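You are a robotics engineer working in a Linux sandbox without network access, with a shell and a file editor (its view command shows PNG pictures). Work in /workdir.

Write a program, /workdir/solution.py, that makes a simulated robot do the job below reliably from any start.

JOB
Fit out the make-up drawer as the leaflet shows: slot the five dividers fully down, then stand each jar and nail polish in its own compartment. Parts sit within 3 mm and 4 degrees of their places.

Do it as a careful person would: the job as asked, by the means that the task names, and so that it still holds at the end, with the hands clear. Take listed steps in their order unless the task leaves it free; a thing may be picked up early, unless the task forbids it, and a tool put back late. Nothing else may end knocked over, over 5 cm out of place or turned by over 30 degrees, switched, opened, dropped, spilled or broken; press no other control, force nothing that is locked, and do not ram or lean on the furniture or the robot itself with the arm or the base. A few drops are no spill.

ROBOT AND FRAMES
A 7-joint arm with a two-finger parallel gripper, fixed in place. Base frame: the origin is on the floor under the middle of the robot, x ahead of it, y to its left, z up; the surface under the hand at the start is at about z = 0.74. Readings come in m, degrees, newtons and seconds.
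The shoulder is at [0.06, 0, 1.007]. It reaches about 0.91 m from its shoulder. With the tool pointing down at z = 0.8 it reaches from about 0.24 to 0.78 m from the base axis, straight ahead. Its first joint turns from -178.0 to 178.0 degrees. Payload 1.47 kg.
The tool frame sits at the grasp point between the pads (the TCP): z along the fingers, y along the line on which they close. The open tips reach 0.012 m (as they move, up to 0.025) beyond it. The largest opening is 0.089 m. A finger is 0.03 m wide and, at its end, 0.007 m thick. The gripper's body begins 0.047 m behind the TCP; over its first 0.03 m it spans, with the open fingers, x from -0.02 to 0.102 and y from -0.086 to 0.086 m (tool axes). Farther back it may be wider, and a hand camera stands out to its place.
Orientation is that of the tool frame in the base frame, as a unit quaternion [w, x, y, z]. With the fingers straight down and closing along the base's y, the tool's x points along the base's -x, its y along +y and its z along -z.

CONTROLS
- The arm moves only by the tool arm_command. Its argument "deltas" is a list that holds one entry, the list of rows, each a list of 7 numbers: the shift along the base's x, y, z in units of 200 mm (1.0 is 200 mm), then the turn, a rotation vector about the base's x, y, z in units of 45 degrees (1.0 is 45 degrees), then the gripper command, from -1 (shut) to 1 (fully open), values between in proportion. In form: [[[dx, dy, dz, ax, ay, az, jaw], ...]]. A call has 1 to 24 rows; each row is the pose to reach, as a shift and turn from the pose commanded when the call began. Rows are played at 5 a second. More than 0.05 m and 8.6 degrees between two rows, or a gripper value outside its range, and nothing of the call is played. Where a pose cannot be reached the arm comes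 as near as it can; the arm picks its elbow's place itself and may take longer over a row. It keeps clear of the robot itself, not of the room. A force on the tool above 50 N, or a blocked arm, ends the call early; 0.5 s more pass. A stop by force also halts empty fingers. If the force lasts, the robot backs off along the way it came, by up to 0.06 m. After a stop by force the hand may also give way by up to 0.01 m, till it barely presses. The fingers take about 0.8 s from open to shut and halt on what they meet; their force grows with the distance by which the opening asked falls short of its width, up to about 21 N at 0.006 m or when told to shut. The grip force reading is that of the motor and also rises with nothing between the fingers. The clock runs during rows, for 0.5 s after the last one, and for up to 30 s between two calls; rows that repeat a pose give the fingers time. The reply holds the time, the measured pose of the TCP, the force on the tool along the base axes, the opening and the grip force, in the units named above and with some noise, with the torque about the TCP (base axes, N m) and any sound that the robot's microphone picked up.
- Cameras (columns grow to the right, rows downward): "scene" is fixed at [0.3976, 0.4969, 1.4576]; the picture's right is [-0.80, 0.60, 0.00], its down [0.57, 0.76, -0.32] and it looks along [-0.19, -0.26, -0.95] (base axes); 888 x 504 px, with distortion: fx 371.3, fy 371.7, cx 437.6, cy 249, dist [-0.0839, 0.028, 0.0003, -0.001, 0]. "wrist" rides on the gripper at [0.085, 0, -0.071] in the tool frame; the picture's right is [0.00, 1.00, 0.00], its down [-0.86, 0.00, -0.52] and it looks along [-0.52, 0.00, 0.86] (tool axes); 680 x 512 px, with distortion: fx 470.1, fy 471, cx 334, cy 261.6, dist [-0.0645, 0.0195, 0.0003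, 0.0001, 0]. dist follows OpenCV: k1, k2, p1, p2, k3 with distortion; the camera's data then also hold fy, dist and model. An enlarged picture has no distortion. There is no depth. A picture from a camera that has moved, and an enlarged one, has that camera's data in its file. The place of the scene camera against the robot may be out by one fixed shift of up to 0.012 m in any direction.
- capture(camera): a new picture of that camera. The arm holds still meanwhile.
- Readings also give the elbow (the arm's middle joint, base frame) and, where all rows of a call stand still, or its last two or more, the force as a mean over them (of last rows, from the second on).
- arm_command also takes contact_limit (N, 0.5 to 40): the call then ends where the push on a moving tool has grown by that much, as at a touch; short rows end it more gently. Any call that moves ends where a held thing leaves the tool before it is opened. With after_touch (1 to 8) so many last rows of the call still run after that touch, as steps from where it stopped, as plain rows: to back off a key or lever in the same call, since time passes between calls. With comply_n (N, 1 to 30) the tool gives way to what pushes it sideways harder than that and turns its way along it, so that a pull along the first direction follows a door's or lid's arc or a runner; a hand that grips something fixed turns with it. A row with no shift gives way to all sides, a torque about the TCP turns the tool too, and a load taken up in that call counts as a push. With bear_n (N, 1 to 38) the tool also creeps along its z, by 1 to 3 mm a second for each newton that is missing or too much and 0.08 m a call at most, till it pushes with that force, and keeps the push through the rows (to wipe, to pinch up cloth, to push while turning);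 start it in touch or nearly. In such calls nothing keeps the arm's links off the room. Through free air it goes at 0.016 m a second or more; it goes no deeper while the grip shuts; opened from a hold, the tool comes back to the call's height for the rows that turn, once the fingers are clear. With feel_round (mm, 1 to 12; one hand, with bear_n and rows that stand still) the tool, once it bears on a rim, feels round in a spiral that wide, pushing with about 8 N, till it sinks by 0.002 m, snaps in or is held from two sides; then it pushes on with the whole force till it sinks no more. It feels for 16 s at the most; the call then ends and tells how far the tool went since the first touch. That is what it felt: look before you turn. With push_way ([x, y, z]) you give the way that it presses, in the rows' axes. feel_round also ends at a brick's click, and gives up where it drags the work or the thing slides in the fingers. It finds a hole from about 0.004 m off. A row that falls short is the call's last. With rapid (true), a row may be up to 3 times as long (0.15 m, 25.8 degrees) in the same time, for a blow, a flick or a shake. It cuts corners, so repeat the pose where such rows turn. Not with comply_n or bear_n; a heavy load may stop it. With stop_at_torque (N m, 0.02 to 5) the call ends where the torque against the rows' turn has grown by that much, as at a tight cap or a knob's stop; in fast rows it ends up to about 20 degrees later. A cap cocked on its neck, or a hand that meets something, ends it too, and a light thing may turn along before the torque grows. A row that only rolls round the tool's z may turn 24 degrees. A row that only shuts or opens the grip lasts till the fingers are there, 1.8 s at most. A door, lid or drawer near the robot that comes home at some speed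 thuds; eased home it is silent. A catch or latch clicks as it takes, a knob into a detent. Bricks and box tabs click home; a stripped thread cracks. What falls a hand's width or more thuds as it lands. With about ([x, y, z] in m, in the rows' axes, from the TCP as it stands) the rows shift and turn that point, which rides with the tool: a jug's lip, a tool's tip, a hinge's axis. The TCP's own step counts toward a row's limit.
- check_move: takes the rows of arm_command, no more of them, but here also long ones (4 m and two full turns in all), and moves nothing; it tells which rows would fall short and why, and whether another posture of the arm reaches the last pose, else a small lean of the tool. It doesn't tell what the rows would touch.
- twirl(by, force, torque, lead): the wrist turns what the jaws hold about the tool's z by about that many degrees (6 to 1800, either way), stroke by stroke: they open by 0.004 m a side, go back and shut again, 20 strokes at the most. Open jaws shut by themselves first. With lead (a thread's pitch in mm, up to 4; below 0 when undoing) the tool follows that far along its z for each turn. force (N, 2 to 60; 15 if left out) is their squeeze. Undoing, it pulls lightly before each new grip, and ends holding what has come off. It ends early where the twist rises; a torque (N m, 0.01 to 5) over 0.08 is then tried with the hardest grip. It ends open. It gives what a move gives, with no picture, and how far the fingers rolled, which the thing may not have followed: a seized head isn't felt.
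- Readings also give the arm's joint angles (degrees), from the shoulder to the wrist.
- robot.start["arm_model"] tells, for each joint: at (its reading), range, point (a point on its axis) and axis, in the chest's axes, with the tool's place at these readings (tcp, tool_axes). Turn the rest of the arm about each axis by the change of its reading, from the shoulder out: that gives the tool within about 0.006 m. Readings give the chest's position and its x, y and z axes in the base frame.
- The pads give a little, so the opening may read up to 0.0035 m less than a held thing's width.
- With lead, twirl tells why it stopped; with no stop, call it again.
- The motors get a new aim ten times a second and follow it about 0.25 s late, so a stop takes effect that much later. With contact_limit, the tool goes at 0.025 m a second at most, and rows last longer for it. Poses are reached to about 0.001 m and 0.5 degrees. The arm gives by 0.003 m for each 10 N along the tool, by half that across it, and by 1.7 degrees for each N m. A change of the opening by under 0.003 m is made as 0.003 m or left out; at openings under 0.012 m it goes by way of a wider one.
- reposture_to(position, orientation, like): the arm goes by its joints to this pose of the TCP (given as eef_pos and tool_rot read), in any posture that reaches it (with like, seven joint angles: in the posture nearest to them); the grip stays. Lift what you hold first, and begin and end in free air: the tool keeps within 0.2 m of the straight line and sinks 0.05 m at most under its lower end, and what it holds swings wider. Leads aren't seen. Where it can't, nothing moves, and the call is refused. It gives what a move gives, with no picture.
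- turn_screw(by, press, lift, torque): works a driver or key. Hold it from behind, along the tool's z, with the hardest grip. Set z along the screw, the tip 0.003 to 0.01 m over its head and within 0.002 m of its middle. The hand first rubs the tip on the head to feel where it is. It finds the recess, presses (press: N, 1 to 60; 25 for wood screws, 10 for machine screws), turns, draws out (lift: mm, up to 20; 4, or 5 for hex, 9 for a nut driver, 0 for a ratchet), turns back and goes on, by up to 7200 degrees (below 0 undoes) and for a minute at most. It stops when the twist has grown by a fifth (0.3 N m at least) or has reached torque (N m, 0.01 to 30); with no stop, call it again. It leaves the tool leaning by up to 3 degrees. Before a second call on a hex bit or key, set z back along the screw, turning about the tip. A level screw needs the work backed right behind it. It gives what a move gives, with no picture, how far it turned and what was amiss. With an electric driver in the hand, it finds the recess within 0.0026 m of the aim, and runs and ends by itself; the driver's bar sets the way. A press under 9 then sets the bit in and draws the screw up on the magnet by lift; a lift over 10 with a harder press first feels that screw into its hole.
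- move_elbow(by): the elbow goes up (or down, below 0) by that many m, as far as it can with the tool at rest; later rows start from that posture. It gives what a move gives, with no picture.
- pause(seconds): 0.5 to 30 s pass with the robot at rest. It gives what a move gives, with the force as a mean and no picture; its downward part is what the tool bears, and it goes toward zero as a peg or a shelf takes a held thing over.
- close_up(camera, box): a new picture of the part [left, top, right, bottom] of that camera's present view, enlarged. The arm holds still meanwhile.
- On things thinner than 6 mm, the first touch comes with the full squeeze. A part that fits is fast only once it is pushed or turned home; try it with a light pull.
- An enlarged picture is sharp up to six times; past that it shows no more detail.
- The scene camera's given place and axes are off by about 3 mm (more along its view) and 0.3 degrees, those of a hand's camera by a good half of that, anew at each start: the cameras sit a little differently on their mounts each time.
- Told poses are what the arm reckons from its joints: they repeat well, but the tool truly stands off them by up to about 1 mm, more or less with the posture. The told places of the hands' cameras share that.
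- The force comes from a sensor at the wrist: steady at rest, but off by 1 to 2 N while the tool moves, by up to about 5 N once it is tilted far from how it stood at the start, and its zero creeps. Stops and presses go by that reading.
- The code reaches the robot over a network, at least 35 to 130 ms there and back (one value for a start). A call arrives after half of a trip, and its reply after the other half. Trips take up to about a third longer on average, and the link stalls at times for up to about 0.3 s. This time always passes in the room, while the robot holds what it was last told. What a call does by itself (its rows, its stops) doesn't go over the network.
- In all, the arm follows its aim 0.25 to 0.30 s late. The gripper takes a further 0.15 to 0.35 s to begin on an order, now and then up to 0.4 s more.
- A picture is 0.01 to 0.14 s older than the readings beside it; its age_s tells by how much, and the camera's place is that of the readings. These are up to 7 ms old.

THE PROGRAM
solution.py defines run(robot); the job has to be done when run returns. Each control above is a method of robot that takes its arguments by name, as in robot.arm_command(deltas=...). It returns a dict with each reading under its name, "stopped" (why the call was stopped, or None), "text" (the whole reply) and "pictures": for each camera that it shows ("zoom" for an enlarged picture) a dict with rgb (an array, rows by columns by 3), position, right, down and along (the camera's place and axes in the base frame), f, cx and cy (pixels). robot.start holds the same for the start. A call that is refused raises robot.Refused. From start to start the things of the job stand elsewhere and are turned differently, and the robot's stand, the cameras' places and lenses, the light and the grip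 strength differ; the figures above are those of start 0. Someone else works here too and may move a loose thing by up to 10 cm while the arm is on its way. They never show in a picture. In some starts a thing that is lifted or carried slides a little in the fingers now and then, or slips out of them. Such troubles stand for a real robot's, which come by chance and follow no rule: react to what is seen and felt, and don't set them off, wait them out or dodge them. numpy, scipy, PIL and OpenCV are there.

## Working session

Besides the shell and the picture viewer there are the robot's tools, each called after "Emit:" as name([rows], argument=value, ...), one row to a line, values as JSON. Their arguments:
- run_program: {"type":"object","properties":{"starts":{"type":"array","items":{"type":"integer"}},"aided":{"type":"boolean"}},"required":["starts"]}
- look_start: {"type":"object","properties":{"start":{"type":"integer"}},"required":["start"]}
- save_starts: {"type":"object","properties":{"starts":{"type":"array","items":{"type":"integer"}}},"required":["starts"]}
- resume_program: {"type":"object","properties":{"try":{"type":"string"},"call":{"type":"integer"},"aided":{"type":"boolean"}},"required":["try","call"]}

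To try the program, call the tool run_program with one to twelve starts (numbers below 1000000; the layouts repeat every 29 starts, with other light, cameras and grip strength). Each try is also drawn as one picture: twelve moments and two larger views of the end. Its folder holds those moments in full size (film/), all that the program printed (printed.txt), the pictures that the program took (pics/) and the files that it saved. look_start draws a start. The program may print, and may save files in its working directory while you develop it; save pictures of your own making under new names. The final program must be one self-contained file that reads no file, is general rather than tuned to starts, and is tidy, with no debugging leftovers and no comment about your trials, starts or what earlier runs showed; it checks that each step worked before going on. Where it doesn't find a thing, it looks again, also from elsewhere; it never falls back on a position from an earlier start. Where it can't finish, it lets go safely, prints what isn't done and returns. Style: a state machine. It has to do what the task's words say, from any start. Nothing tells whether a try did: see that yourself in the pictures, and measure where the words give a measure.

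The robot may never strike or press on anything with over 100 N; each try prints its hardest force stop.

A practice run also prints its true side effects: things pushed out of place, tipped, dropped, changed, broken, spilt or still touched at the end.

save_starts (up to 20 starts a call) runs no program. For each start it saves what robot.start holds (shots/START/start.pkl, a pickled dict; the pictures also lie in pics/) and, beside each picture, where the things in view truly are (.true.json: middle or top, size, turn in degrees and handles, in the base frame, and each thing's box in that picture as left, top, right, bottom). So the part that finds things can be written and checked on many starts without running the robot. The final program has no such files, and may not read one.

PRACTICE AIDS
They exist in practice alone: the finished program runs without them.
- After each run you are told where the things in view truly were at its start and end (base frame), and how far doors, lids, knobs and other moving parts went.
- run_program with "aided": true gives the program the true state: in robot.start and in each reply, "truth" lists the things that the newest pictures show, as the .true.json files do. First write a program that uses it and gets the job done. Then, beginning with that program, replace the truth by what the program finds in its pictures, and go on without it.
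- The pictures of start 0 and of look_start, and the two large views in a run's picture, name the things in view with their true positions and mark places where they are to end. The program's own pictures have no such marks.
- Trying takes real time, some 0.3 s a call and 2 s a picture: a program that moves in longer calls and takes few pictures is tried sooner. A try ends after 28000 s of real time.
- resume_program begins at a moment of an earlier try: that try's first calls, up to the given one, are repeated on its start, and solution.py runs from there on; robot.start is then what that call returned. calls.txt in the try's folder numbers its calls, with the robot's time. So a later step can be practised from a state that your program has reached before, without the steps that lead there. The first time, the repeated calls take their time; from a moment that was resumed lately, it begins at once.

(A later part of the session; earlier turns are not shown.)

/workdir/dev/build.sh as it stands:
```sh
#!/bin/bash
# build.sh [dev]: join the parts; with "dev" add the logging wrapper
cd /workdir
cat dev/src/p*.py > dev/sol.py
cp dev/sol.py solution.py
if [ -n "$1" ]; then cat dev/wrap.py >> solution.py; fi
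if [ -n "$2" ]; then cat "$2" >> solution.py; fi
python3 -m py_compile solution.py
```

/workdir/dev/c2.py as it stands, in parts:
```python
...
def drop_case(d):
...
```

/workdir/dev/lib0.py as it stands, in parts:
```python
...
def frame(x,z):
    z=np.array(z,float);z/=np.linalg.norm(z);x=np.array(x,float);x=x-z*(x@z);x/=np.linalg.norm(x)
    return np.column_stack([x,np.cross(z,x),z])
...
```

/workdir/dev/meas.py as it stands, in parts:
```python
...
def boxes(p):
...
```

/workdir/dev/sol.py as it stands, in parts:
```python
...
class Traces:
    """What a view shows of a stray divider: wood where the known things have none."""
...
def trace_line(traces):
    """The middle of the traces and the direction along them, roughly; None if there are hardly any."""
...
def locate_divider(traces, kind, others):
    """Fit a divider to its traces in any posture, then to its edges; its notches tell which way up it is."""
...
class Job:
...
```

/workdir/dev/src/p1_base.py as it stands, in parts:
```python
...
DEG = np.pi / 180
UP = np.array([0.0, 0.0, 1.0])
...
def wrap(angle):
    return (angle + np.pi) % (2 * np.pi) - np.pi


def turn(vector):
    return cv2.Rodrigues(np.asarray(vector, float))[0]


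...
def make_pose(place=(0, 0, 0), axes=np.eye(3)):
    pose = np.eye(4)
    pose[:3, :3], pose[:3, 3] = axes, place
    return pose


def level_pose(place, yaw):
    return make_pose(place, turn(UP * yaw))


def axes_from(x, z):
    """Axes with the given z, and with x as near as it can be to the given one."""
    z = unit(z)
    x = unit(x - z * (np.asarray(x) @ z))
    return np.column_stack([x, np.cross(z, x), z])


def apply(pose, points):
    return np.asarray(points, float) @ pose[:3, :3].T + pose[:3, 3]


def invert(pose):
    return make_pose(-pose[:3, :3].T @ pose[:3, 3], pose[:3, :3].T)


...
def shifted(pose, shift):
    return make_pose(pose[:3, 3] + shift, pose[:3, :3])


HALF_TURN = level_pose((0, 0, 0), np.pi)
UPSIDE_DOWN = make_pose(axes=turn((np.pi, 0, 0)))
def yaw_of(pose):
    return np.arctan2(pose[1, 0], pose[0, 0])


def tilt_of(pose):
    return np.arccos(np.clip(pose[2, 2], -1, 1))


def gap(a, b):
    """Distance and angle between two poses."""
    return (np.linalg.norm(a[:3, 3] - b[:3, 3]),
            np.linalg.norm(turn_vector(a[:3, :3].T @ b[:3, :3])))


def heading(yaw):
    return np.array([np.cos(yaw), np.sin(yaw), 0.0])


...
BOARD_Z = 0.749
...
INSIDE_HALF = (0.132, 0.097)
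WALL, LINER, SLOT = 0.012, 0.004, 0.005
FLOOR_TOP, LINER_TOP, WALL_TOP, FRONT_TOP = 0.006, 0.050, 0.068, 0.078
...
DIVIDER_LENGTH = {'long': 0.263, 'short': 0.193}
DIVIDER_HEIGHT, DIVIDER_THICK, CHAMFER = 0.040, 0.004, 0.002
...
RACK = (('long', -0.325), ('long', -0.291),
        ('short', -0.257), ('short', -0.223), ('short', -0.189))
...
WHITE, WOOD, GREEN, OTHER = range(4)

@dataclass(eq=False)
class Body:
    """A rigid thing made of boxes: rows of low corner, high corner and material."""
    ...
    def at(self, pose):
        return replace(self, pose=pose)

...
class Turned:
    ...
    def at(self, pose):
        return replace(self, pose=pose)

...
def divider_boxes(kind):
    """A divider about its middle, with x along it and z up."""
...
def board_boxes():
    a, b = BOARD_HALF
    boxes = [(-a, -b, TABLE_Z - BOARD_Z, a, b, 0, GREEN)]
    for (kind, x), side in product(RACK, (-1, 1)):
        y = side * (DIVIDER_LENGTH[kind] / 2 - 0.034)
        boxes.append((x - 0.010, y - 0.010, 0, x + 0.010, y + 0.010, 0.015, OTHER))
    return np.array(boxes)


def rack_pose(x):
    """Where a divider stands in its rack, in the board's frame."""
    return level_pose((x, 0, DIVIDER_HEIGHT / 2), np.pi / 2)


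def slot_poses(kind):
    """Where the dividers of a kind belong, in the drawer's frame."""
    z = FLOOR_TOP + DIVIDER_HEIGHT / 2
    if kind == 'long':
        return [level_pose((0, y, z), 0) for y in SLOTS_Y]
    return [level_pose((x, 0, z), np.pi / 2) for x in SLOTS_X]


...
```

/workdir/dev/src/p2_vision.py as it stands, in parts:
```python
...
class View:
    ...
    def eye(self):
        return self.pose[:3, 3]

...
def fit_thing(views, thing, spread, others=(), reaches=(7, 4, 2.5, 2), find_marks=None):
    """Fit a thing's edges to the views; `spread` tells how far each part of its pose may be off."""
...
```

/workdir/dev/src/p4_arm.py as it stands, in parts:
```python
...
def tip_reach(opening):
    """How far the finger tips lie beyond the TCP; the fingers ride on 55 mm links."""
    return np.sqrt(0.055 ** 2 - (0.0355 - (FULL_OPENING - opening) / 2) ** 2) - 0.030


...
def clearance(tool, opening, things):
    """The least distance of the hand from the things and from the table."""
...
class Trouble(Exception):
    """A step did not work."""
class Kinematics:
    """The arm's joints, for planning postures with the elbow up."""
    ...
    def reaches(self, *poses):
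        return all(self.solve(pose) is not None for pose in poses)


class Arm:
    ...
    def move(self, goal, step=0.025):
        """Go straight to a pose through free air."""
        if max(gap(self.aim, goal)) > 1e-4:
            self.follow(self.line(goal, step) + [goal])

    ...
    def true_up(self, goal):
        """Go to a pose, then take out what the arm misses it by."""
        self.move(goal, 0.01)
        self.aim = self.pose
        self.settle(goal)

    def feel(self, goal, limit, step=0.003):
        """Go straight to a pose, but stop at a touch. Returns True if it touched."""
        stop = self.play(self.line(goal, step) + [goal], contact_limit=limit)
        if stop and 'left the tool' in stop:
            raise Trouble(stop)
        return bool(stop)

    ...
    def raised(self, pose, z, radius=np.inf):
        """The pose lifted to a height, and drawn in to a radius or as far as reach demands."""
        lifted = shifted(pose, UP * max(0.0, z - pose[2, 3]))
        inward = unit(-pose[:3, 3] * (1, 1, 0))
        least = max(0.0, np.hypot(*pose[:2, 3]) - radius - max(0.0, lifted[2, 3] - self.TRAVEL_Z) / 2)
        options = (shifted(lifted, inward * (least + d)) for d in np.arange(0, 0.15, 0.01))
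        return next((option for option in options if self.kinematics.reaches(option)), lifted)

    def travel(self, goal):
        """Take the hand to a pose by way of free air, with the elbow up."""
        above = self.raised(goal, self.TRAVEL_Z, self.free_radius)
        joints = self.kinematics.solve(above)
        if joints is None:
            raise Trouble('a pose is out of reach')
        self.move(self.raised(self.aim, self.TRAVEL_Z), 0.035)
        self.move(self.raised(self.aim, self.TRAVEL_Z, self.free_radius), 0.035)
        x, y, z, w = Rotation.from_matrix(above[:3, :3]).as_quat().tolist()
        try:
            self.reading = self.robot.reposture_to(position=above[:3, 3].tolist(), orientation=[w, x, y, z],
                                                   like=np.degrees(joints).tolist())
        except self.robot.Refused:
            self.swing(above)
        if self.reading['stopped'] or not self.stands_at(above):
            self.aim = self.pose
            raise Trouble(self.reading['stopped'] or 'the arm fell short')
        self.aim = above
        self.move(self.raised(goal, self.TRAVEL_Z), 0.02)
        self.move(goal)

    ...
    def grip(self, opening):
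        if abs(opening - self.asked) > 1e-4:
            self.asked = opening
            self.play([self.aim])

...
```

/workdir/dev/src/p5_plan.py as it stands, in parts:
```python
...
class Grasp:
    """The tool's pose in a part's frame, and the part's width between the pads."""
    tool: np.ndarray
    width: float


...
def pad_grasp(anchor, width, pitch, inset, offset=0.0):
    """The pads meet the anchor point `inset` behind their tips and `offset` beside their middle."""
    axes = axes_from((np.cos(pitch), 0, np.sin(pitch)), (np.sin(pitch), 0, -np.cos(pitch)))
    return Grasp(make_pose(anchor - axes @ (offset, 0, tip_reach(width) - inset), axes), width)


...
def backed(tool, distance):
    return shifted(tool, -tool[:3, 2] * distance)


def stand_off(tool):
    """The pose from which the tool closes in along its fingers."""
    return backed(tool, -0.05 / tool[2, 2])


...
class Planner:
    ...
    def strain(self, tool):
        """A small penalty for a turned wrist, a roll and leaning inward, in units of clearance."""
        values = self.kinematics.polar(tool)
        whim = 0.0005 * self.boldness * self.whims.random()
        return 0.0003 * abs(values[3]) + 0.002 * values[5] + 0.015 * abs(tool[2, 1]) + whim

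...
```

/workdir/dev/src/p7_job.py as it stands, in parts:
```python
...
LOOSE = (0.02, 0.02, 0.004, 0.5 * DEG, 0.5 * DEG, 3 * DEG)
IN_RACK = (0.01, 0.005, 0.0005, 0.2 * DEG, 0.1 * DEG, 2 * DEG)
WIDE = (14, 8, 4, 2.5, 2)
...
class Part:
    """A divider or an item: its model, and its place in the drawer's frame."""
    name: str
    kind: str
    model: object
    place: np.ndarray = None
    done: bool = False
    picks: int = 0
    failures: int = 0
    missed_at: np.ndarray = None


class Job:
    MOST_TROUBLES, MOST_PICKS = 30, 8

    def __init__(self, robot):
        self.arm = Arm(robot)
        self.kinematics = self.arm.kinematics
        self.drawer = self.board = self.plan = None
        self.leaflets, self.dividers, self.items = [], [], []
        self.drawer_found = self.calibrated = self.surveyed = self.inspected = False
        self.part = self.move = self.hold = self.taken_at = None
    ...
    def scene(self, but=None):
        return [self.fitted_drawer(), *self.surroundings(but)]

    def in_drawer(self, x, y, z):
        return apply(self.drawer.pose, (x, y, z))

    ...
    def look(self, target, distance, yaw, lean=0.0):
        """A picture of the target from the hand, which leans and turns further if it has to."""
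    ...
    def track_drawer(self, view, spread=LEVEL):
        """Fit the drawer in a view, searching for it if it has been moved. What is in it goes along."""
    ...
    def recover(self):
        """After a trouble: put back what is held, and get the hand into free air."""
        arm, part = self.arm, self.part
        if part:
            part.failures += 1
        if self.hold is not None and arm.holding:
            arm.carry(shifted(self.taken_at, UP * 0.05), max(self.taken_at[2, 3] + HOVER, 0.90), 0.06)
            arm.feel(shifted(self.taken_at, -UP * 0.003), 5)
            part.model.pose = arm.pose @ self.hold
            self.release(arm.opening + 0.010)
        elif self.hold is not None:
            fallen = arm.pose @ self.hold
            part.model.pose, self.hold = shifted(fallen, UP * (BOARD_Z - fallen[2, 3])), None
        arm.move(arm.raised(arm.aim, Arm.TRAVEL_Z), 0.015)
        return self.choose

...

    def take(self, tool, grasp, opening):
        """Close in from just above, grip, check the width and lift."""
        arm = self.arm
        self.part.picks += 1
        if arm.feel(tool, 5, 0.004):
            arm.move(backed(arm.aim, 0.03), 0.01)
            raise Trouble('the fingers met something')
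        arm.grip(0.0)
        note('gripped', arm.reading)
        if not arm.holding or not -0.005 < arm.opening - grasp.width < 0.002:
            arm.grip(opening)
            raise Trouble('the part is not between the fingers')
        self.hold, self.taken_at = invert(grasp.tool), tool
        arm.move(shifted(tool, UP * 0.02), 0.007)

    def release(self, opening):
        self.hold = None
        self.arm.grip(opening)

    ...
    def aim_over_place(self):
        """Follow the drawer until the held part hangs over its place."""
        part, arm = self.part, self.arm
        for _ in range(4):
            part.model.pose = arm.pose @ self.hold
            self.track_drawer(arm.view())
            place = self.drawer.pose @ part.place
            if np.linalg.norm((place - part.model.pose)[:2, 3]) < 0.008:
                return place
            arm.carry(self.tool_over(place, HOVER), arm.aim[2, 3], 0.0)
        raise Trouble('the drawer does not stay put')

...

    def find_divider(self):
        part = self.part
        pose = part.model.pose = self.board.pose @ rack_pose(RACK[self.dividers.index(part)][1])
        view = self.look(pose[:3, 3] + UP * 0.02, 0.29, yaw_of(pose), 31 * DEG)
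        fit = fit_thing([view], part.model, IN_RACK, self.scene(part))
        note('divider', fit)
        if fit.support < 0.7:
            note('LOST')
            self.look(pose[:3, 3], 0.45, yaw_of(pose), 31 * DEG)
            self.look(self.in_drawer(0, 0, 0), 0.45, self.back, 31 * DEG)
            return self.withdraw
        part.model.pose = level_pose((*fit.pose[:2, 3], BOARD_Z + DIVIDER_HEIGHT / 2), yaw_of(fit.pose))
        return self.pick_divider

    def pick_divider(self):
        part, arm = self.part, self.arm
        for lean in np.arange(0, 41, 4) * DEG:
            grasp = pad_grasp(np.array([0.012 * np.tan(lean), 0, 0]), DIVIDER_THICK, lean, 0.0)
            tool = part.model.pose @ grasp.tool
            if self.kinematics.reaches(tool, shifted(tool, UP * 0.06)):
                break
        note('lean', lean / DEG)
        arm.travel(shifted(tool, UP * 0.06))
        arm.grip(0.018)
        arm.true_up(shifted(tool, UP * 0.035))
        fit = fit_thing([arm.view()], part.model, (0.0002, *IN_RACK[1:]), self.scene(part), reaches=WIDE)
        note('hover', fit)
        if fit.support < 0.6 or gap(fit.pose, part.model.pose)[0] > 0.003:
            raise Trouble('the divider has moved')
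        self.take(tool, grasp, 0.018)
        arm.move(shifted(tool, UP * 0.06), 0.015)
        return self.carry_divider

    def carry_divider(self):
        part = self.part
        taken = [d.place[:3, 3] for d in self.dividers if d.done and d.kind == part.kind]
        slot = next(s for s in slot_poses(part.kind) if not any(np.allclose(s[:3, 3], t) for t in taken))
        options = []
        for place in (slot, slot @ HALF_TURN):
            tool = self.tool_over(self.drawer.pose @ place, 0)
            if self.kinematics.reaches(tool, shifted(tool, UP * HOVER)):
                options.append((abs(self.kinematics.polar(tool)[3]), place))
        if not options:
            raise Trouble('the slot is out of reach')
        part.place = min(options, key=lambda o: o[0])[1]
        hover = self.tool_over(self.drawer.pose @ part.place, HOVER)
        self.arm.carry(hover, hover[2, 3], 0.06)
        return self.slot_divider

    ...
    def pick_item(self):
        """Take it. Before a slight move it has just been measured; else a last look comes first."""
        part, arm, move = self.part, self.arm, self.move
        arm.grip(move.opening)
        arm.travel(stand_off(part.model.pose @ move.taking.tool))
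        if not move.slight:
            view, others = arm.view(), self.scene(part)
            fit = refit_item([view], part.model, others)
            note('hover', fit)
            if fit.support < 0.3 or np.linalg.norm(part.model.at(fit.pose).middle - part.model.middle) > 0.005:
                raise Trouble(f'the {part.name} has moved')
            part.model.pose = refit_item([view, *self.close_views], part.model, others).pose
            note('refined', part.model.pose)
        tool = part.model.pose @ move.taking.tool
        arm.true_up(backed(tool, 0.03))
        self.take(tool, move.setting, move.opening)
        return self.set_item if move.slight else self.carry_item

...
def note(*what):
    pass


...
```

View /workdir/dev/m0.png

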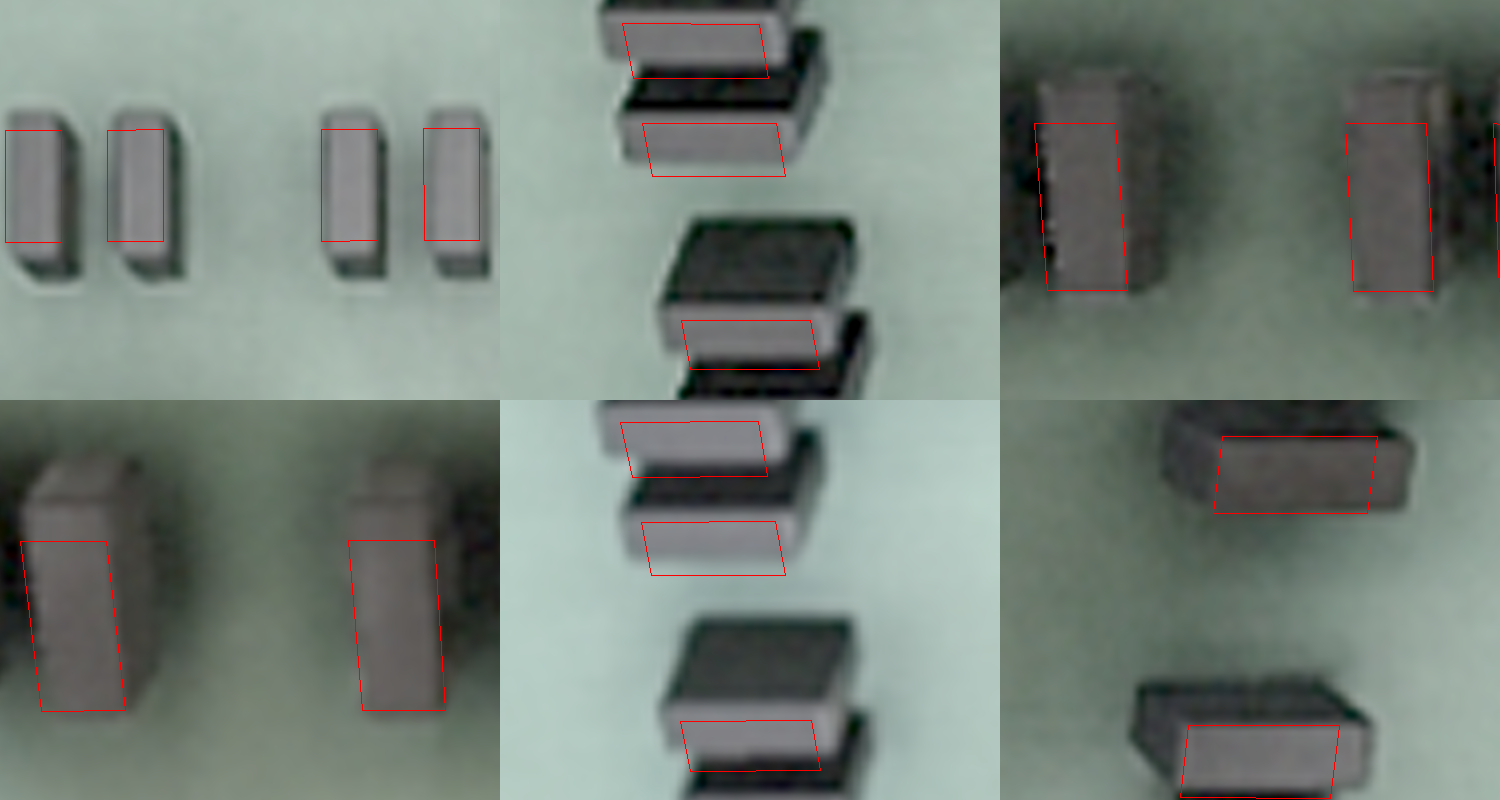

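```bash
cd /workdir; python3 - <<'E'
p='dev/src/p1_base.py'; s=open(p).read()
s=s.replace("""    for (kind, x), side in product(RACK, (-1, 1)):
        y = side * (DIVIDER_LENGTH[kind] / 2 - 0.034)
        boxes.append((x - 0.010, y - 0.010, 0, x + 0.010, y + 0.010, 0.015, OTHER))
""","""    for (kind, x), side in product(RACK, (-1, 1)):
        y = side * (DIVIDER_LENGTH[kind] / 2 - 0.034)
        boxes.append((x - 0.009, y - 0.009, 0, x + 0.009, y + 0.009, 0.014, OTHER))
""")
open(p,'w').write(s)

p='dev/src/p4_arm.py'; s=open(p).read()
s=s.replace('''    def travel(self, goal):
        """Take the hand to a pose by way of free air, with the elbow up."""
        above = self.raised(goal, self.TRAVEL_Z, self.free_radius)''','''    def travel(self, goal, height=TRAVEL_Z):
        """Take the hand to a pose by way of free air, with the elbow up."""
        above = self.raised(goal, height, self.free_radius)''')
s=s.replace('''        self.move(self.raised(self.aim, self.TRAVEL_Z), 0.035)
        self.move(self.raised(self.aim, self.TRAVEL_Z, self.free_radius), 0.035)''','''        self.move(self.raised(self.aim, height), 0.035)
        self.move(self.raised(self.aim, height, self.free_radius), 0.035)''')
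s=s.replace('''        self.move(self.raised(goal, self.TRAVEL_Z), 0.02)
        self.move(goal)''','''        self.move(self.raised(goal, height), 0.02)
        self.move(goal)''')
open(p,'w').write(s)

p='dev/src/p5_plan.py'; s=open(p).read()
s+='''

# ---------------------------------------------------------------- planning how to right a fallen divider

BITE = 0.012


@dataclass
class Meeting:
    """The open hand comes in to `entry` and shuts at `tool`. On the way between, it tips the divider up."""
    entry: np.ndarray
    tool: np.ndarray
    opening: float


@dataclass
class Rescue:
    """A fallen divider's way to `target`, where it stands or from where it can be stood up."""
    grasp: Grasp
    taking: Meeting
    setting: Meeting
    target: np.ndarray


def grasp_places(kind):
    """Places along a divider, leans toward its ends, and the hand's two ways round."""
    half = DIVIDER_LENGTH[kind] / 2
    return product(np.linspace(-half, half, 13) * 0.97, np.array((0, 14, -14, 28, -28)) * DEG, (np.eye(4), HALF_TURN))


def face_grasps(kind):
    """Ways to hold a divider by its faces at its upper edge."""
    for x, lean, spin in grasp_places(kind):
        grasp = pad_grasp(np.array([x, 0, DIVIDER_HEIGHT / 2 - BITE]), DIVIDER_THICK, lean, 0.0)
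        yield replace(grasp, tool=grasp.tool @ spin)


def edge_grasps(kind):
    """Ways to pinch a divider across its height, from the side of its +y face."""
    for (x, lean, spin), roll, inset in product(grasp_places(kind), np.array((0, 20, -20)) * DEG, (0.005, 0.001)):
        width = DIVIDER_HEIGHT * np.cos(roll) + DIVIDER_THICK * abs(np.sin(roll))
        grasp = pad_grasp(np.array([x, 0, 0]), width, lean, inset + DIVIDER_HEIGHT / 2 * abs(np.sin(roll)))
        yield replace(grasp, tool=make_pose(axes=turn((roll - np.pi / 2, 0, 0))) @ grasp.tool @ spin)


def meetings(pose, grasp):
    """How the hand can come to a grasp of a divider at a pose. One that lies flat is tipped up on its far edge."""
    if grasp.width > DIVIDER_THICK:
        yield from (Meeting(pose @ grasp.tool, pose @ grasp.tool, grasp.width + play) for play in (0.012, 0.006))
        return
    edge = make_pose(UP * DIVIDER_HEIGHT / 2)
    bitten = (apply(grasp.tool, UP * tip_reach(grasp.width))[0], 0, (DIVIDER_HEIGHT - BITE) / 2)
    for angle in np.array((0, 15, 30, 42)) * DEG:
        tipped = pose @ invert(edge) @ make_pose(axes=turn((-np.sign(pose[2, 1]) * angle, 0, 0))) @ edge
        entry = shifted(tipped @ grasp.tool, apply(pose, bitten) - apply(tipped, bitten))
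        yield Meeting(entry, tipped @ grasp.tool, DIVIDER_THICK / np.cos(angle) + BITE * np.tan(angle) + 0.009)


def corner_rests(kind):
    """Poses flat across a back corner of the drawer, the upper edge toward its inside, in its frame."""
    span = DIVIDER_LENGTH[kind] - 0.06
    for angle, side in product((45 * DEG, 32 * DEG, 58 * DEG), (-1, 1)):
        middle = np.add(INSIDE_HALF, WALL / 2) - span / 2 * heading(angle)[:2]
        inward = (-side * np.sin(angle), -np.cos(angle), 0)
        yield make_pose((side * middle[0], middle[1], WALL_TOP + DIVIDER_THICK / 2),
                        axes_from(np.cross(UP, inward), inward))


class RescuePlanner(Planner):
    """Finds a way to stand a fallen divider up, or to lay it where that can be done."""

    def open_room(self, meeting, grasp):
        """The clearance of a meeting; none if the hand would lie too flat."""
        room = -1.0
        if meeting.tool[2, 2] < -np.cos(56 * DEG):
            room = min(0.006, self.room(meeting.entry, meeting.opening))
        for tool, opening in [(meeting.tool, grasp.width), (meeting.tool, meeting.opening)] + [
                (backed(meeting.entry, distance), meeting.opening) for distance in (0.015, 0.03, 0.05)]:
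            if room >= 0:
                room = min(room, self.room(tool, opening))
        return room

    def options(self, poses, grasps, need):
        """The grasps at these poses that have room and are in reach, the best first, with how to meet them."""
        rated = []
        for pose, grasp in product(poses, grasps):
            for meeting in meetings(pose, grasp):
                room = self.open_room(meeting, grasp)
                if room >= need:
                    off_middle = abs(apply(grasp.tool, UP * tip_reach(grasp.width))[0])
                    dislike = 0.04 * off_middle + 0.006 * abs(grasp.tool[0, 2]) + 0.002 * (1 + meeting.tool[2, 2])
                    rated.append((dislike + 0.2 * self.strain(meeting.tool) - room / 2, pose, grasp, meeting))
                    break
        for _, pose, grasp, meeting in sorted(rated, key=lambda r: r[0]):
            if self.kinematics.reaches(meeting.tool, stand_off(meeting.entry), shifted(meeting.tool, UP * 0.07)):
                yield pose, grasp, meeting

    def way(self, pose, grasps, targets, need):
        targets = [target @ spin for target in targets for spin in (np.eye(4), HALF_TURN)]
        for _, grasp, taking in self.options([pose], grasps, need):
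            for target, _, setting in self.options(targets, [grasp], 0.002):
                return Rescue(grasp, taking, setting, target)
        return None

    def next_rescue(self, kind, stands, drawer):
        pose = self.item.pose if self.item.pose[2, 1] > 0 else self.item.pose @ HALF_TURN
        faces, rests = list(face_grasps(kind)), None
        for need in (0.002, 0.0005):
            rescue = self.way(pose, faces, stands, need)
            if not rescue:
                middles = [grasp for grasp in faces if abs(grasp.tool[0, 3]) < 0.015]
                rests = rests or [rest for rest in drawer.pose @ list(corner_rests(kind))
                                  if self.way(rest, middles, stands, 0.004)]
                rescue = (self.way(pose, list(edge_grasps(kind)), rests, need)
                          or self.way(pose @ UPSIDE_DOWN, faces, rests, need))
            if rescue:
                return rescue
        return None
'''
open(p,'w').write(s)

p='dev/src/p7_job.py'; s=open(p).read()
a=s.index("    def find_divider(self):"); b=s.index("    def pick_divider(self):")
s=s[:a]+'''    def find_divider(self):
        """Look straight down on the divider where it should stand."""
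        part, pose = self.part, self.part.model.pose
        if not part.astray:
            yaw = min(yaw_of(pose), yaw_of(pose) + np.pi, key=lambda angle: abs(wrap(angle - self.back)))
            view = self.look(pose[:3, 3] + UP * 0.02, 0.29, yaw, 31 * DEG)
            fit = fit_thing([view], part.model, STOOD, self.scene(part))
            note('divider', fit)
            if fit.support > 0.7 and fit.sigma[0] < 0.001:
                part.model.pose = stood(fit.pose)
                return self.pick_divider
        return self.search_divider

    def search_divider(self):
        """Find a divider in any posture: first where it was last, then all along the board."""
        part = self.part
        for spot in (part.model.pose[:3, 3], *(self.in_drawer(x, 0, 0) for x in (-0.25, 0, 0.3))):
            view = self.look(0.8 * spot + 0.2 * self.in_drawer(0, 0, 0), 0.42, self.back + self.variation, 31 * DEG)
            self.track_drawer(view)
            others = self.scene(part)
            traces = [Traces(view, others, self.board)]
            line = trace_line(traces)
            if line is not None:
                traces += [Traces(self.look(line[:3, 3], 0.33, yaw_of(line) + side + self.variation), others, self.board)
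                           for side in (-np.pi / 2, np.pi / 2)]
                fit = locate_divider(traces, part.kind, others)
                note('stray', fit, fit.pose[2, :3])
                if fit.support > 0.55 and fit.count > 40:
                    part.model.pose, self.close_views = fit.pose, [t.view for t in traces]
                    return self.judge_divider
        raise Trouble(f'a {part.name} is not found')

    def judge_divider(self):
        """It may stand ready to be taken, or sit in a slot already; else it has to be righted."""
        part, pose, others = self.part, self.part.model.pose, self.scene(self.part)
        for slot in self.free_slots():
            x, y, z = apply(invert(self.drawer.pose @ slot), pose[:3, 3])
            askew = abs((pose[:3, 0] @ (self.drawer.pose @ slot)[:3, 1:3]))
            if (max(abs(x), abs(y), abs(z) / 4) < 0.004 and (askew < (0.025, 0.07)).all() and tilt_of(pose) < 10 * DEG
                    and part.presses < 2):
                part.place = slot
                return self.press_divider
        if tilt_of(pose) < 4 * DEG and abs(pose[2, 3] - stood(pose)[2, 3]) < 0.003:
            part.model.pose = stood(fit_thing(self.close_views, part.model.at(stood(pose)), STOOD, others).pose)
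            if clearance(part.model.pose @ self.divider_grasp().tool, 0.018, others) > 0.002:
                return self.pick_divider
        beside_rack = [self.board.pose @ shifted(rack_pose(RACK[self.dividers.index(part)][1]), (-0.015, y, 0))
                       for y in (0, -0.03)]
        planner = RescuePlanner(self.kinematics, part.model, others, self.board, part.failures)
        self.move = planner.next_rescue(part.kind, beside_rack, self.drawer)
        if not self.move:
            raise Trouble(f'there is no way to take a fallen {part.name}')
        note('rescue', self.move.grasp.width, self.move.taking.entry, self.move.taking.tool, self.move.taking.opening, self.move.target, self.move.setting.tool, self.move.grasp.tool[:3, 3])
        return self.lift_fallen

    def lift_fallen(self):
        arm, taking = self.arm, self.move.taking
        arm.grip(taking.opening)
        arm.travel(stand_off(taking.entry))
        arm.true_up(backed(taking.entry, 0.03))
        self.close_in(taking.entry)
        arm.feel(taking.tool, 8, 0.004)
        self.take(self.move.grasp)
        return self.set_fallen

    def set_fallen(self):
        """Lower it until it bears, let go, and leave the way that a hand would come."""
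        part, arm, setting = self.part, self.arm, self.move.setting
        arm.travel(shifted(setting.tool, UP * 0.06), 0.98)
        arm.feel(shifted(setting.tool, -UP * 0.012), 6)
        note('laid', arm.pose, (arm.pose - setting.tool)[:3, 3] * 1e3, arm.reading)
        self.release(setting.opening)
        part.model.pose, part.astray = self.move.target, tilt_of(self.move.target) > DEG
        arm.feel(shifted(arm.aim, (setting.entry - setting.tool)[:3, 3]), 4)
        arm.move(backed(arm.aim, 0.045), 0.008)
        return self.find_divider

    def free_slots(self):
        taken = [d.place[:3, 3] for d in self.dividers if d.done and d.kind == self.part.kind]
        return [slot for slot in slot_poses(self.part.kind) if not any(np.allclose(slot[:3, 3], t) for t in taken)]

    def divider_grasp(self):
        """A grasp at the middle of the standing divider that leans no more than reach demands."""
        pose = self.part.model.pose
        for lean in np.arange(0, 41, 4) * DEG:
            grasp = pad_grasp(np.array([0.012 * np.tan(lean), 0, 0]), DIVIDER_THICK, lean, 0.0)
            if self.kinematics.reaches(pose @ grasp.tool, shifted(pose @ grasp.tool, UP * 0.06)):
                break
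        return grasp

'''+s[b:]
a=s.index("    def pick_divider(self):"); b=s.index("        options = []\n        for place in (slot")
s=s[:a]+'''    def pick_divider(self):
        part, arm, grasp = self.part, self.arm, self.divider_grasp()
        tool = part.model.pose @ grasp.tool
        arm.travel(shifted(tool, UP * 0.06))
        arm.grip(0.018)
        arm.true_up(shifted(tool, UP * 0.035))
        fit = fit_thing([arm.view()], part.model, (0.0002, *STOOD[1:]), self.scene(part), reaches=WIDE)
        note('hover', fit)
        if fit.support < 0.6 or gap(fit.pose, part.model.pose)[0] > 0.003:
            raise Trouble('the divider has moved')
        self.close_in(tool)
        self.take(grasp)
        arm.move(shifted(tool, UP * 0.06), 0.015)
        return self.carry_divider

    def carry_divider(self):
        part, slot = self.part, self.free_slots()[0]
'''+s[b:]
s=s.replace("            yaw = min(yaw_of(pose), yaw_of(pose) + np.pi, key=lambda angle: abs(wrap(angle - self.back)))\n            view = self.look(pose[:3, 3] + UP * 0.02, 0.29, yaw, 31 * DEG)","            view = self.look(pose[:3, 3] + UP * 0.02, 0.29, yaw_of(stood(pose)), 31 * DEG)")
s=s.replace("IN_RACK = ","STOOD = ")
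s=s.replace('''@dataclass(eq=False)
class Part:''','''def stood(pose):
    """A divider's pose put upright on the board, with x pointing away from the robot."""
    away = pose if pose[:2, 0] @ pose[:2, 3] > 0 else pose @ HALF_TURN
    return level_pose((*pose[:2, 3], BOARD_Z + DIVIDER_HEIGHT / 2), yaw_of(away))


@dataclass(eq=False)
class Part:''')
s=s.replace("""    done: bool = False
    picks: int = 0
""","""    done: bool = False
    astray: bool = False
    picks: int = 0
    presses: int = 0
""")
s=s.replace("            part.failures += 1\n","            part.failures, part.astray = part.failures + 1, True\n")
a=s.index("    def take(self, tool"); b=s.index("    def release(self")
s=s[:a]+'''    def close_in(self, tool):
        """Bring the open fingers round the part, from just above it."""
        self.part.picks += 1
        if self.arm.feel(tool, 5, 0.004):
            self.arm.move(backed(self.arm.aim, 0.03), 0.01)
            raise Trouble('the fingers met something')

    def take(self, grasp):
        """Grip, check the width and lift."""
        arm, opening = self.arm, self.arm.asked
        arm.grip(0.0)
        note('gripped', arm.reading)
        if not arm.holding or not -0.005 < arm.opening - grasp.width < 0.003:
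            arm.grip(opening)
            arm.move(backed(arm.aim, 0.03), 0.01)
            raise Trouble('the part is not between the fingers')
        self.hold, self.taken_at = invert(grasp.tool), arm.aim
        arm.move(shifted(arm.aim, UP * 0.02), 0.007)

'''+s[b:]
s=s.replace("        self.take(tool, move.setting, move.opening)\n","        self.close_in(tool)\n        self.take(move.setting)\n")
s=s.replace("""        part, arm = self.part, self.arm
        heights = []
""","""        part, arm, heights = self.part, self.arm, []
        part.model.pose, part.presses = self.drawer.pose @ part.place, part.presses + 1
""")
s=s.replace("MOST_TROUBLES, MOST_PICKS = 30, 8","MOST_TROUBLES, MOST_PICKS = 30, 10")
open(p,'w').write(s)
E
dev/build.sh
cat > dev/c6.py <<'E'
import sys; sys.path.insert(0,'dev')
from c2 import *
def show(m):
    if m is None: return 'NONE'
    g=m.grasp; tip=apply(g.tool,UP*tip_reach(g.width))
    return 'w %.0f tip %s lean %.0f | tilt %.0f scoop %.0f open %.0f | target tilt %.0f at %s tool tilt %.0f'%(g.width*1e3,(tip*1e3).round(),np.arcsin(g.tool[0,2])/DEG,180-tilt_of(m.taking.tool)/DEG,gap(m.taking.entry,m.taking.tool)[0]*1e3,m.taking.opening*1e3,tilt_of(m.target)/DEG,(m.target[:3,3]*1e3).round(),180-tilt_of(m.setting.tool)/DEG)
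if __name__=='__main__':
  for d in ['runs/017_start%d'%k for k in (0,2,3,9,12,16,20)]:
    r,views,things,kind,spot,t=drop_case(d)
    tr=[Traces(v,things,things[1]) for v in views]
    P=locate_divider(tr,kind,things).pose
    k=5-len([x for x in things[2:] if x.boxes[0,6]==WOOD])-1
    stands=[things[1].pose@shifted(rack_pose(RACK[k][1]),(-0.015,y,0)) for y in (0,-0.03)]
    kin=Kinematics(r.start); print(d)
    for step in range(4):
        t0=time.time()
        m=RescuePlanner(kin,Body(divider_boxes(kind),P),things,things[1],0).next_rescue(kind,stands,things[0])
        print('   ',show(m),'t %.1f'%(time.time()-t0))
        if m is None or tilt_of(m.target)<DEG: break
        P=m.target@UPSIDE_DOWN if m.grasp.width<0.01 else m.target
E
python3 dev/c6.py
```

```text
runs/017_start0
    w 4 tip [0. 0. 8.] lean 0 | tilt 52 scoop 24 open 25 | target tilt 0 at [ 20. 701. 769.] tool tilt 0 t 0.6
runs/017_start2
    w 4 tip [0. 0. 8.] lean 0 | tilt 51 scoop 24 open 25 | target tilt 0 at [140. 578. 769.] tool tilt 0 t 0.6
runs/017_start3
    w 40 tip [ 0. -5. -0.] lean 0 | tilt 0 scoop 0 open 52 | target tilt 90 at [370. 394. 819.] tool tilt 0 t 5.9
    w 4 tip [0. 0. 8.] lean 0 | tilt 48 scoop 24 open 25 | target tilt 0 at [ 66. 642. 769.] tool tilt 0 t 1.2
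runs/017_start9
    w 4 tip [0. 0. 8.] lean 0 | tilt 14 scoop 0 open 13 | target tilt 0 at [ 46. 691. 769.] tool tilt 0 t 1.6
runs/017_start12
    w 4 tip [0. 0. 8.] lean -14 | tilt 22 scoop 9 open 16 | target tilt 0 at [134. 589. 769.] tool tilt 14 t 2.3
runs/017_start16
    w 4 tip [0. 0. 8.] lean 0 | tilt 25 scoop 0 open 13 | target tilt 0 at [133. 583. 769.] tool tilt 0 t 2.0
runs/017_start20
    w 40 tip [ 0. -1. -0.] lean 0 | tilt 1 scoop 0 open 46 | target tilt 90 at [363. 389. 819.] tool tilt 0 t 5.6
    w 4 tip [0. 0. 8.] lean 0 | tilt 48 scoop 24 open 25 | target tilt 0 at [ 63. 642. 769.] tool tilt 0 t 1.2
```

```bash
cd /workdir; python3 - <<'E'
p='dev/src/p5_plan.py'; s=open(p).read()
s=s.replace('''    """The tool's pose in a part's frame, and the part's width between the pads."""
    tool: np.ndarray
    width: float
''','''    """The tool's pose in a part's frame, the width between the pads, and the clearance worth giving up for a better one."""
    tool: np.ndarray
    width: float
    dislike: float = 0.0
''')
s=s.replace('''    """Places along a divider, leans toward its ends, and the hand's two ways round."""
    half = DIVIDER_LENGTH[kind] / 2
    return product(np.linspace(-half, half, 13) * 0.97, np.array((0, 14, -14, 28, -28)) * DEG, (np.eye(4), HALF_TURN))
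''','''    """Places along a divider, leans toward its ends, and the hand's two ways round, with their dislike."""
    places = np.linspace(-0.485, 0.485, 13) * DIVIDER_LENGTH[kind]
    for x, lean, spin in product(places, np.array((0, 14, -14, 28, -28)) * DEG, (np.eye(4), HALF_TURN)):
        yield x, lean, spin, 0.04 * abs(x) + 0.006 * abs(lean)
''')
s=s.replace('''    for x, lean, spin in grasp_places(kind):
        grasp = pad_grasp(np.array([x, 0, DIVIDER_HEIGHT / 2 - BITE]), DIVIDER_THICK, lean, 0.0)
        yield replace(grasp, tool=grasp.tool @ spin)''','''    for x, lean, spin, dislike in grasp_places(kind):
        grasp = pad_grasp(np.array([x, 0, DIVIDER_HEIGHT / 2 - BITE]), DIVIDER_THICK, lean, 0.0)
        yield Grasp(grasp.tool @ spin, DIVIDER_THICK, dislike)''')
s=s.replace('''    for (x, lean, spin), roll, inset in product(grasp_places(kind), np.array((0, 20, -20)) * DEG, (0.005, 0.001)):
''','''    for (x, lean, spin, dislike), roll, inset in product(grasp_places(kind), (0, 0.35, -0.35), (0.005, 0.001)):
''')
s=s.replace('''        yield replace(grasp, tool=make_pose(axes=turn((roll - np.pi / 2, 0, 0))) @ grasp.tool @ spin)''','''        yield Grasp(make_pose(axes=turn((roll - np.pi / 2, 0, 0))) @ grasp.tool @ spin, width,
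                    dislike + 0.004 * abs(roll) - inset / 2)''')
s=s.replace('''                    off_middle = abs(apply(grasp.tool, UP * tip_reach(grasp.width))[0])
                    dislike = 0.04 * off_middle + 0.006 * abs(grasp.tool[0, 2]) + 0.002 * (1 + meeting.tool[2, 2])
                    rated.append((dislike + 0.2 * self.strain(meeting.tool) - room / 2, pose, grasp, meeting))''','''                    rated.append((grasp.dislike + 0.2 * self.strain(meeting.tool) - room / 2, pose, grasp, meeting))''')
s=s.replace("if abs(grasp.tool[0, 3]) < 0.015]","if grasp.dislike < 0.0001]")
open(p,'w').write(s)
E
cat > dev/x5.py <<'E'
WHICH = lambda rng: {0, 1, 2, 3, 4}
Job.survey_items = lambda self: self.withdraw
Job.report = lambda self: print('dividers done', [d.done for d in self.dividers], len(self.troubles))
E
cat dev/xdrop.py dev/x5.py > /tmp/extra.py; dev/build.sh dev /tmp/extra.py; python3 dev/c6.py
```

```text
runs/017_start0
    w 4 tip [0. 0. 8.] lean 0 | tilt 52 scoop 24 open 25 | target tilt 0 at [ 20. 701. 769.] tool tilt 0 t 0.6
runs/017_start2
    w 4 tip [0. 0. 8.] lean 0 | tilt 51 scoop 24 open 25 | target tilt 0 at [140. 578. 769.] tool tilt 0 t 0.6
runs/017_start3
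    w 40 tip [ 0. -5. -0.] lean 0 | tilt 0 scoop 0 open 52 | target tilt 90 at [370. 394. 819.] tool tilt 0 t 4.5
    w 4 tip [0. 0. 8.] lean 0 | tilt 48 scoop 24 open 25 | target tilt 0 at [ 66. 642. 769.] tool tilt 0 t 1.0
runs/017_start9
    w 4 tip [0. 0. 8.] lean 0 | tilt 14 scoop 0 open 13 | target tilt 0 at [ 46. 691. 769.] tool tilt 0 t 1.6
runs/017_start12
    w 4 tip [0. 0. 8.] lean -14 | tilt 22 scoop 9 open 16 | target tilt 0 at [134. 589. 769.] tool tilt 14 t 2.0
runs/017_start16
    w 4 tip [0. 0. 8.] lean 0 | tilt 25 scoop 0 open 13 | target tilt 0 at [133. 583. 769.] tool tilt 0 t 1.8
runs/017_start20
    w 40 tip [ 0. -5. -0.] lean 0 | tilt 1 scoop 0 open 46 | target tilt 90 at [363. 389. 819.] tool tilt 0 t 3.8
    w 4 tip [0. 0. 8.] lean 0 | tilt 48 scoop 24 open 25 | target tilt 0 at [ 63. 642. 769.] tool tilt 0 t 1.0
```

Emit:
run_program(starts=[0,3,7,9], aided=true)

```text
start 0: the program ran to its end; ended at 900 s after 447 calls; force stops 0; side effects: none; picture: runs/018_start0/film.png
truly, at the start (base frame, m): make-up drawer middle [0.214, 0.509, 0.788], turned -47.0 degrees; long divider middle [-0.016, 0.74, 0.769], turned 43.0 degrees; long divider middle [0.008, 0.715, 0.769], turned 43.0 degrees; short divider middle [0.031, 0.69, 0.769], turned 43.0 degrees; short divider middle [0.054, 0.665, 0.769], turned 43.0 degrees; short divider middle [0.077, 0.64, 0.769], turned 43.0 degrees; pink jar middle [0.479, 0.303, 0.777], turned 40.0 degrees; blue jar middle [0.154, 0.311, 0.777], turned -79.0 degrees; yellow jar middle [0.296, 0.149, 0.777], turned 49.0 degrees; red nail polish middle [0.391, 0.39, 0.779], turned 173.0 degrees; purple nail polish middle [0.566, 0.465, 0.758], turned -48.0 degrees; teal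 nail polish middle [0.341, 0.311, 0.779], turned 175.0 degrees; green work board middle [0.207, 0.502, 0.751], turned -47.0 degrees
truly, at the end (base frame, m): make-up drawer middle [0.214, 0.51, 0.788], turned -47.0 degrees; long divider middle [0.2, 0.496, 0.775], turned 133.0 degrees; long divider middle [0.246, 0.54, 0.775], turned 133.0 degrees; short divider middle [0.05, 0.678, 0.769], turned 43.0 degrees; short divider middle [0.056, 0.666, 0.769], turned 43.0 degrees; short divider middle [0.077, 0.641, 0.769], turned 43.0 degrees; pink jar middle [0.479, 0.303, 0.777], turned 40.0 degrees; blue jar middle [0.154, 0.311, 0.777], turned -79.0 degrees; yellow jar middle [0.295, 0.149, 0.777], turned 49.0 degrees; red nail polish middle [0.391, 0.391, 0.779], turned 173.0 degrees; purple nail polish middle [0.566, 0.465, 0.758], turned -48.0 degrees; teal nail polish middle [0.341, 0.311, 0.779], turned 175.0 degrees; green work board middle [0.207, 0.503, 0.751], turned -47.0 degrees; drawer leaflet middle [0.433, 0.746, 0.873], turned -37.0 degrees; purple t-shirt middle [-0.126, 0.874, 0.773], its own corners (two of the hem, then the upper outer ends) [[-0.07, 0.85, 0.741], [-0.139, 0.852, 0.741], [-0.193, 0.956, 0.744], [-0.12, 0.92, 0.741]], the middle of its top edge [-0.114, 0.904, 0.802], 18% lying open
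dividers done [np.True_, np.True_, False, False, False] 30

start 3: the program ran to its end; ended at 878 s after 482 calls; force stops 0; side effects: none; picture: runs/018_start3/film.png
truly, at the start (base frame, m): make-up drawer middle [0.29, 0.431, 0.788], turned -45.0 degrees; long divider middle [0.053, 0.654, 0.769], turned 45.0 degrees; long divider middle [0.077, 0.63, 0.769], turned 45.0 degrees; short divider middle [0.101, 0.606, 0.769], turned 45.0 degrees; short divider middle [0.125, 0.582, 0.769], turned 45.0 degrees; short divider middle [0.149, 0.558, 0.769], turned 45.0 degrees; pink jar middle [0.512, 0.173, 0.777], turned -64.0 degrees; blue jar middle [0.421, 0.09, 0.777], turned 103.0 degrees; yellow jar middle [0.653, 0.281, 0.774], turned 113.0 degrees; red nail polish middle [0.467, 0.279, 0.779], turned 9.0 degrees; purple nail polish middle [0.548, 0.479, 0.757], turned -47.0 degrees; teal nail polish middle [0.339, 0.199, 0.779], turned -118.0 degrees; green work board middle [0.283, 0.424, 0.751], turned -45.0 degrees; drawer leaflet middle [0.534, 0.682, 0.873], turned -47.0 degrees
truly, at the end (base frame, m): make-up drawer middle [0.289, 0.431, 0.788], turned -45.0 degrees; long divider middle [0.276, 0.418, 0.775], turned 135.0 degrees; long divider middle [0.321, 0.463, 0.775], turned 135.0 degrees; short divider middle [0.252, 0.486, 0.775], turned 45.0 degrees; short divider middle [0.143, 0.575, 0.769], turned 45.0 degrees; short divider middle [0.149, 0.558, 0.769], turned 45.0 degrees; pink jar middle [0.512, 0.173, 0.777], turned -64.0 degrees; blue jar middle [0.421, 0.09, 0.777], turned 103.0 degrees; yellow jar middle [0.653, 0.281, 0.774], turned 114.0 degrees; red nail polish middle [0.467, 0.279, 0.779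], turned 9.0 degrees; purple nail polish middle [0.548, 0.479, 0.757], turned -47.0 degrees; teal nail polish middle [0.339, 0.199, 0.779], turned -118.0 degrees; green work board middle [0.283, 0.424, 0.751], turned -45.0 degrees; purple t-shirt middle [-0.056, 0.803, 0.773], its own corners (two of the hem, then the upper outer ends) [[0.0, 0.779, 0.741], [-0.069, 0.781, 0.741], [-0.123, 0.886, 0.744], [-0.049, 0.849, 0.741]], the middle of its top edge [-0.043, 0.833, 0.802], 18% lying open
dividers done [np.True_, np.True_, np.True_, False, False] 30

start 7: the program ran to its end; ended at 1039 s after 691 calls; force stops 0; side effects: none; picture: runs/018_start7/film.png
truly, at the start (base frame, m): make-up drawer middle [0.498, 0.262, 0.788], turned -89.0 degrees; long divider middle [0.485, 0.587, 0.769], turned 1.0 degrees; long divider middle [0.486, 0.553, 0.769], turned 1.0 degrees; short divider middle [0.486, 0.519, 0.769], turned 1.0 degrees; short divider middle [0.486, 0.485, 0.769], turned 1.0 degrees; short divider middle [0.487, 0.451, 0.769], turned 1.0 degrees; pink jar middle [0.622, -0.03, 0.777], turned 158.0 degrees; blue jar middle [0.55, -0.036, 0.777], turned 84.0 degrees; yellow jar middle [0.397, -0.033, 0.777], turned 165.0 degrees; red nail polish middle [0.512, 0.03, 0.779], turned 125.0 degrees; purple nail polish middle [0.603, 0.065, 0.779], turned 136.0 degrees; teal nail polish middle [0.442, 0.068, 0.779], turned -8.0 degrees
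truly, at the end (base frame, m): make-up drawer middle [0.499, 0.262, 0.788], turned -89.0 degrees; long divider middle [0.479, 0.262, 0.775], turned 91.0 degrees; long divider middle [0.543, 0.262, 0.775], turned 91.0 degrees; short divider middle [0.51, 0.326, 0.775], turned 1.0 degrees; short divider middle [0.511, 0.262, 0.775], turned 1.0 degrees; short divider middle [0.512, 0.197, 0.775], turned 0.0 degrees; pink jar middle [0.622, -0.03, 0.777], turned 158.0 degrees; blue jar middle [0.55, -0.036, 0.777], turned 84.0 degrees; yellow jar middle [0.397, -0.033, 0.777], turned 165.0 degrees; red nail polish middle [0.512, 0.03, 0.779], turned 125.0 degrees; purple nail polish middle [0.603, 0.065, 0.779], turned 136.0 degrees; teal nail polish middle [0.442, 0.068, 0.779], turned -8.0 degrees; green work board middle [0.488, 0.262, 0.751], turned -89.0 degrees; drawer leaflet middle [0.819, 0.313, 0.873], turned -92.0 degrees
dividers done [np.True_, np.True_, np.True_, np.True_, np.True_] 9

start 9: the program ran to its end; ended at 375 s after 213 calls; force stops 0; side effects: none; picture: runs/018_start9/film.png
truly, at the start (base frame, m): make-up drawer middle [0.29, 0.502, 0.788], turned -45.0 degrees; long divider middle [0.053, 0.725, 0.769], turned 45.0 degrees; long divider middle [0.077, 0.701, 0.769], turned 45.0 degrees; short divider middle [0.101, 0.677, 0.769], turned 45.0 degrees; short divider middle [0.125, 0.653, 0.769], turned 45.0 degrees; short divider middle [0.149, 0.629, 0.769], turned 45.0 degrees; pink jar middle [0.675, 0.318, 0.764], turned -130.0 degrees; blue jar middle [0.376, 0.126, 0.774], turned 141.0 degrees; yellow jar middle [0.474, 0.199, 0.777], turned -37.0 degrees; red nail polish middle [0.421, 0.317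, 0.779], turned 73.0 degrees; purple nail polish middle [0.561, 0.41, 0.779], turned 130.0 degrees; teal nail polish middle [0.461, 0.362, 0.779], turned 29.0 degrees; green work board middle [0.283, 0.495, 0.751], turned -45.0 degrees
truly, at the end (base frame, m): make-up drawer middle [0.29, 0.502, 0.788], turned -45.0 degrees; long divider middle [0.093, 0.63, 0.791], turned 82.0 degrees; long divider middle [0.076, 0.702, 0.769], turned 45.0 degrees; short divider middle [0.101, 0.677, 0.769], turned 45.0 degrees; short divider middle [0.125, 0.653, 0.769], turned 45.0 degrees; short divider middle [0.149, 0.629, 0.769], turned 45.0 degrees; pink jar middle [0.675, 0.318, 0.764], turned -130.0 degrees; blue jar middle [0.376, 0.126, 0.774], turned 141.0 degrees; yellow jar middle [0.474, 0.199, 0.777], turned -37.0 degrees; red nail polish middle [0.421, 0.317, 0.779], turned 73.0 degrees; purple nail polish middle [0.561, 0.41, 0.779], turned 130.0 degrees; teal nail polish middle [0.461, 0.362, 0.779], turned 29.0 degrees; green work board middle [0.283, 0.495, 0.751], turned -45.0 degrees; purple t-shirt middle [-0.056, 0.874, 0.773], its own corners (two of the hem, then the upper outer ends) [[0.0, 0.85, 0.741], [-0.069, 0.852, 0.741], [-0.123, 0.956, 0.744], [-0.049, 0.92, 0.741]], the middle of its top edge [-0.043, 0.904, 0.802], 18% lying open
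dividers done [False, False, False, False, False] 10
```

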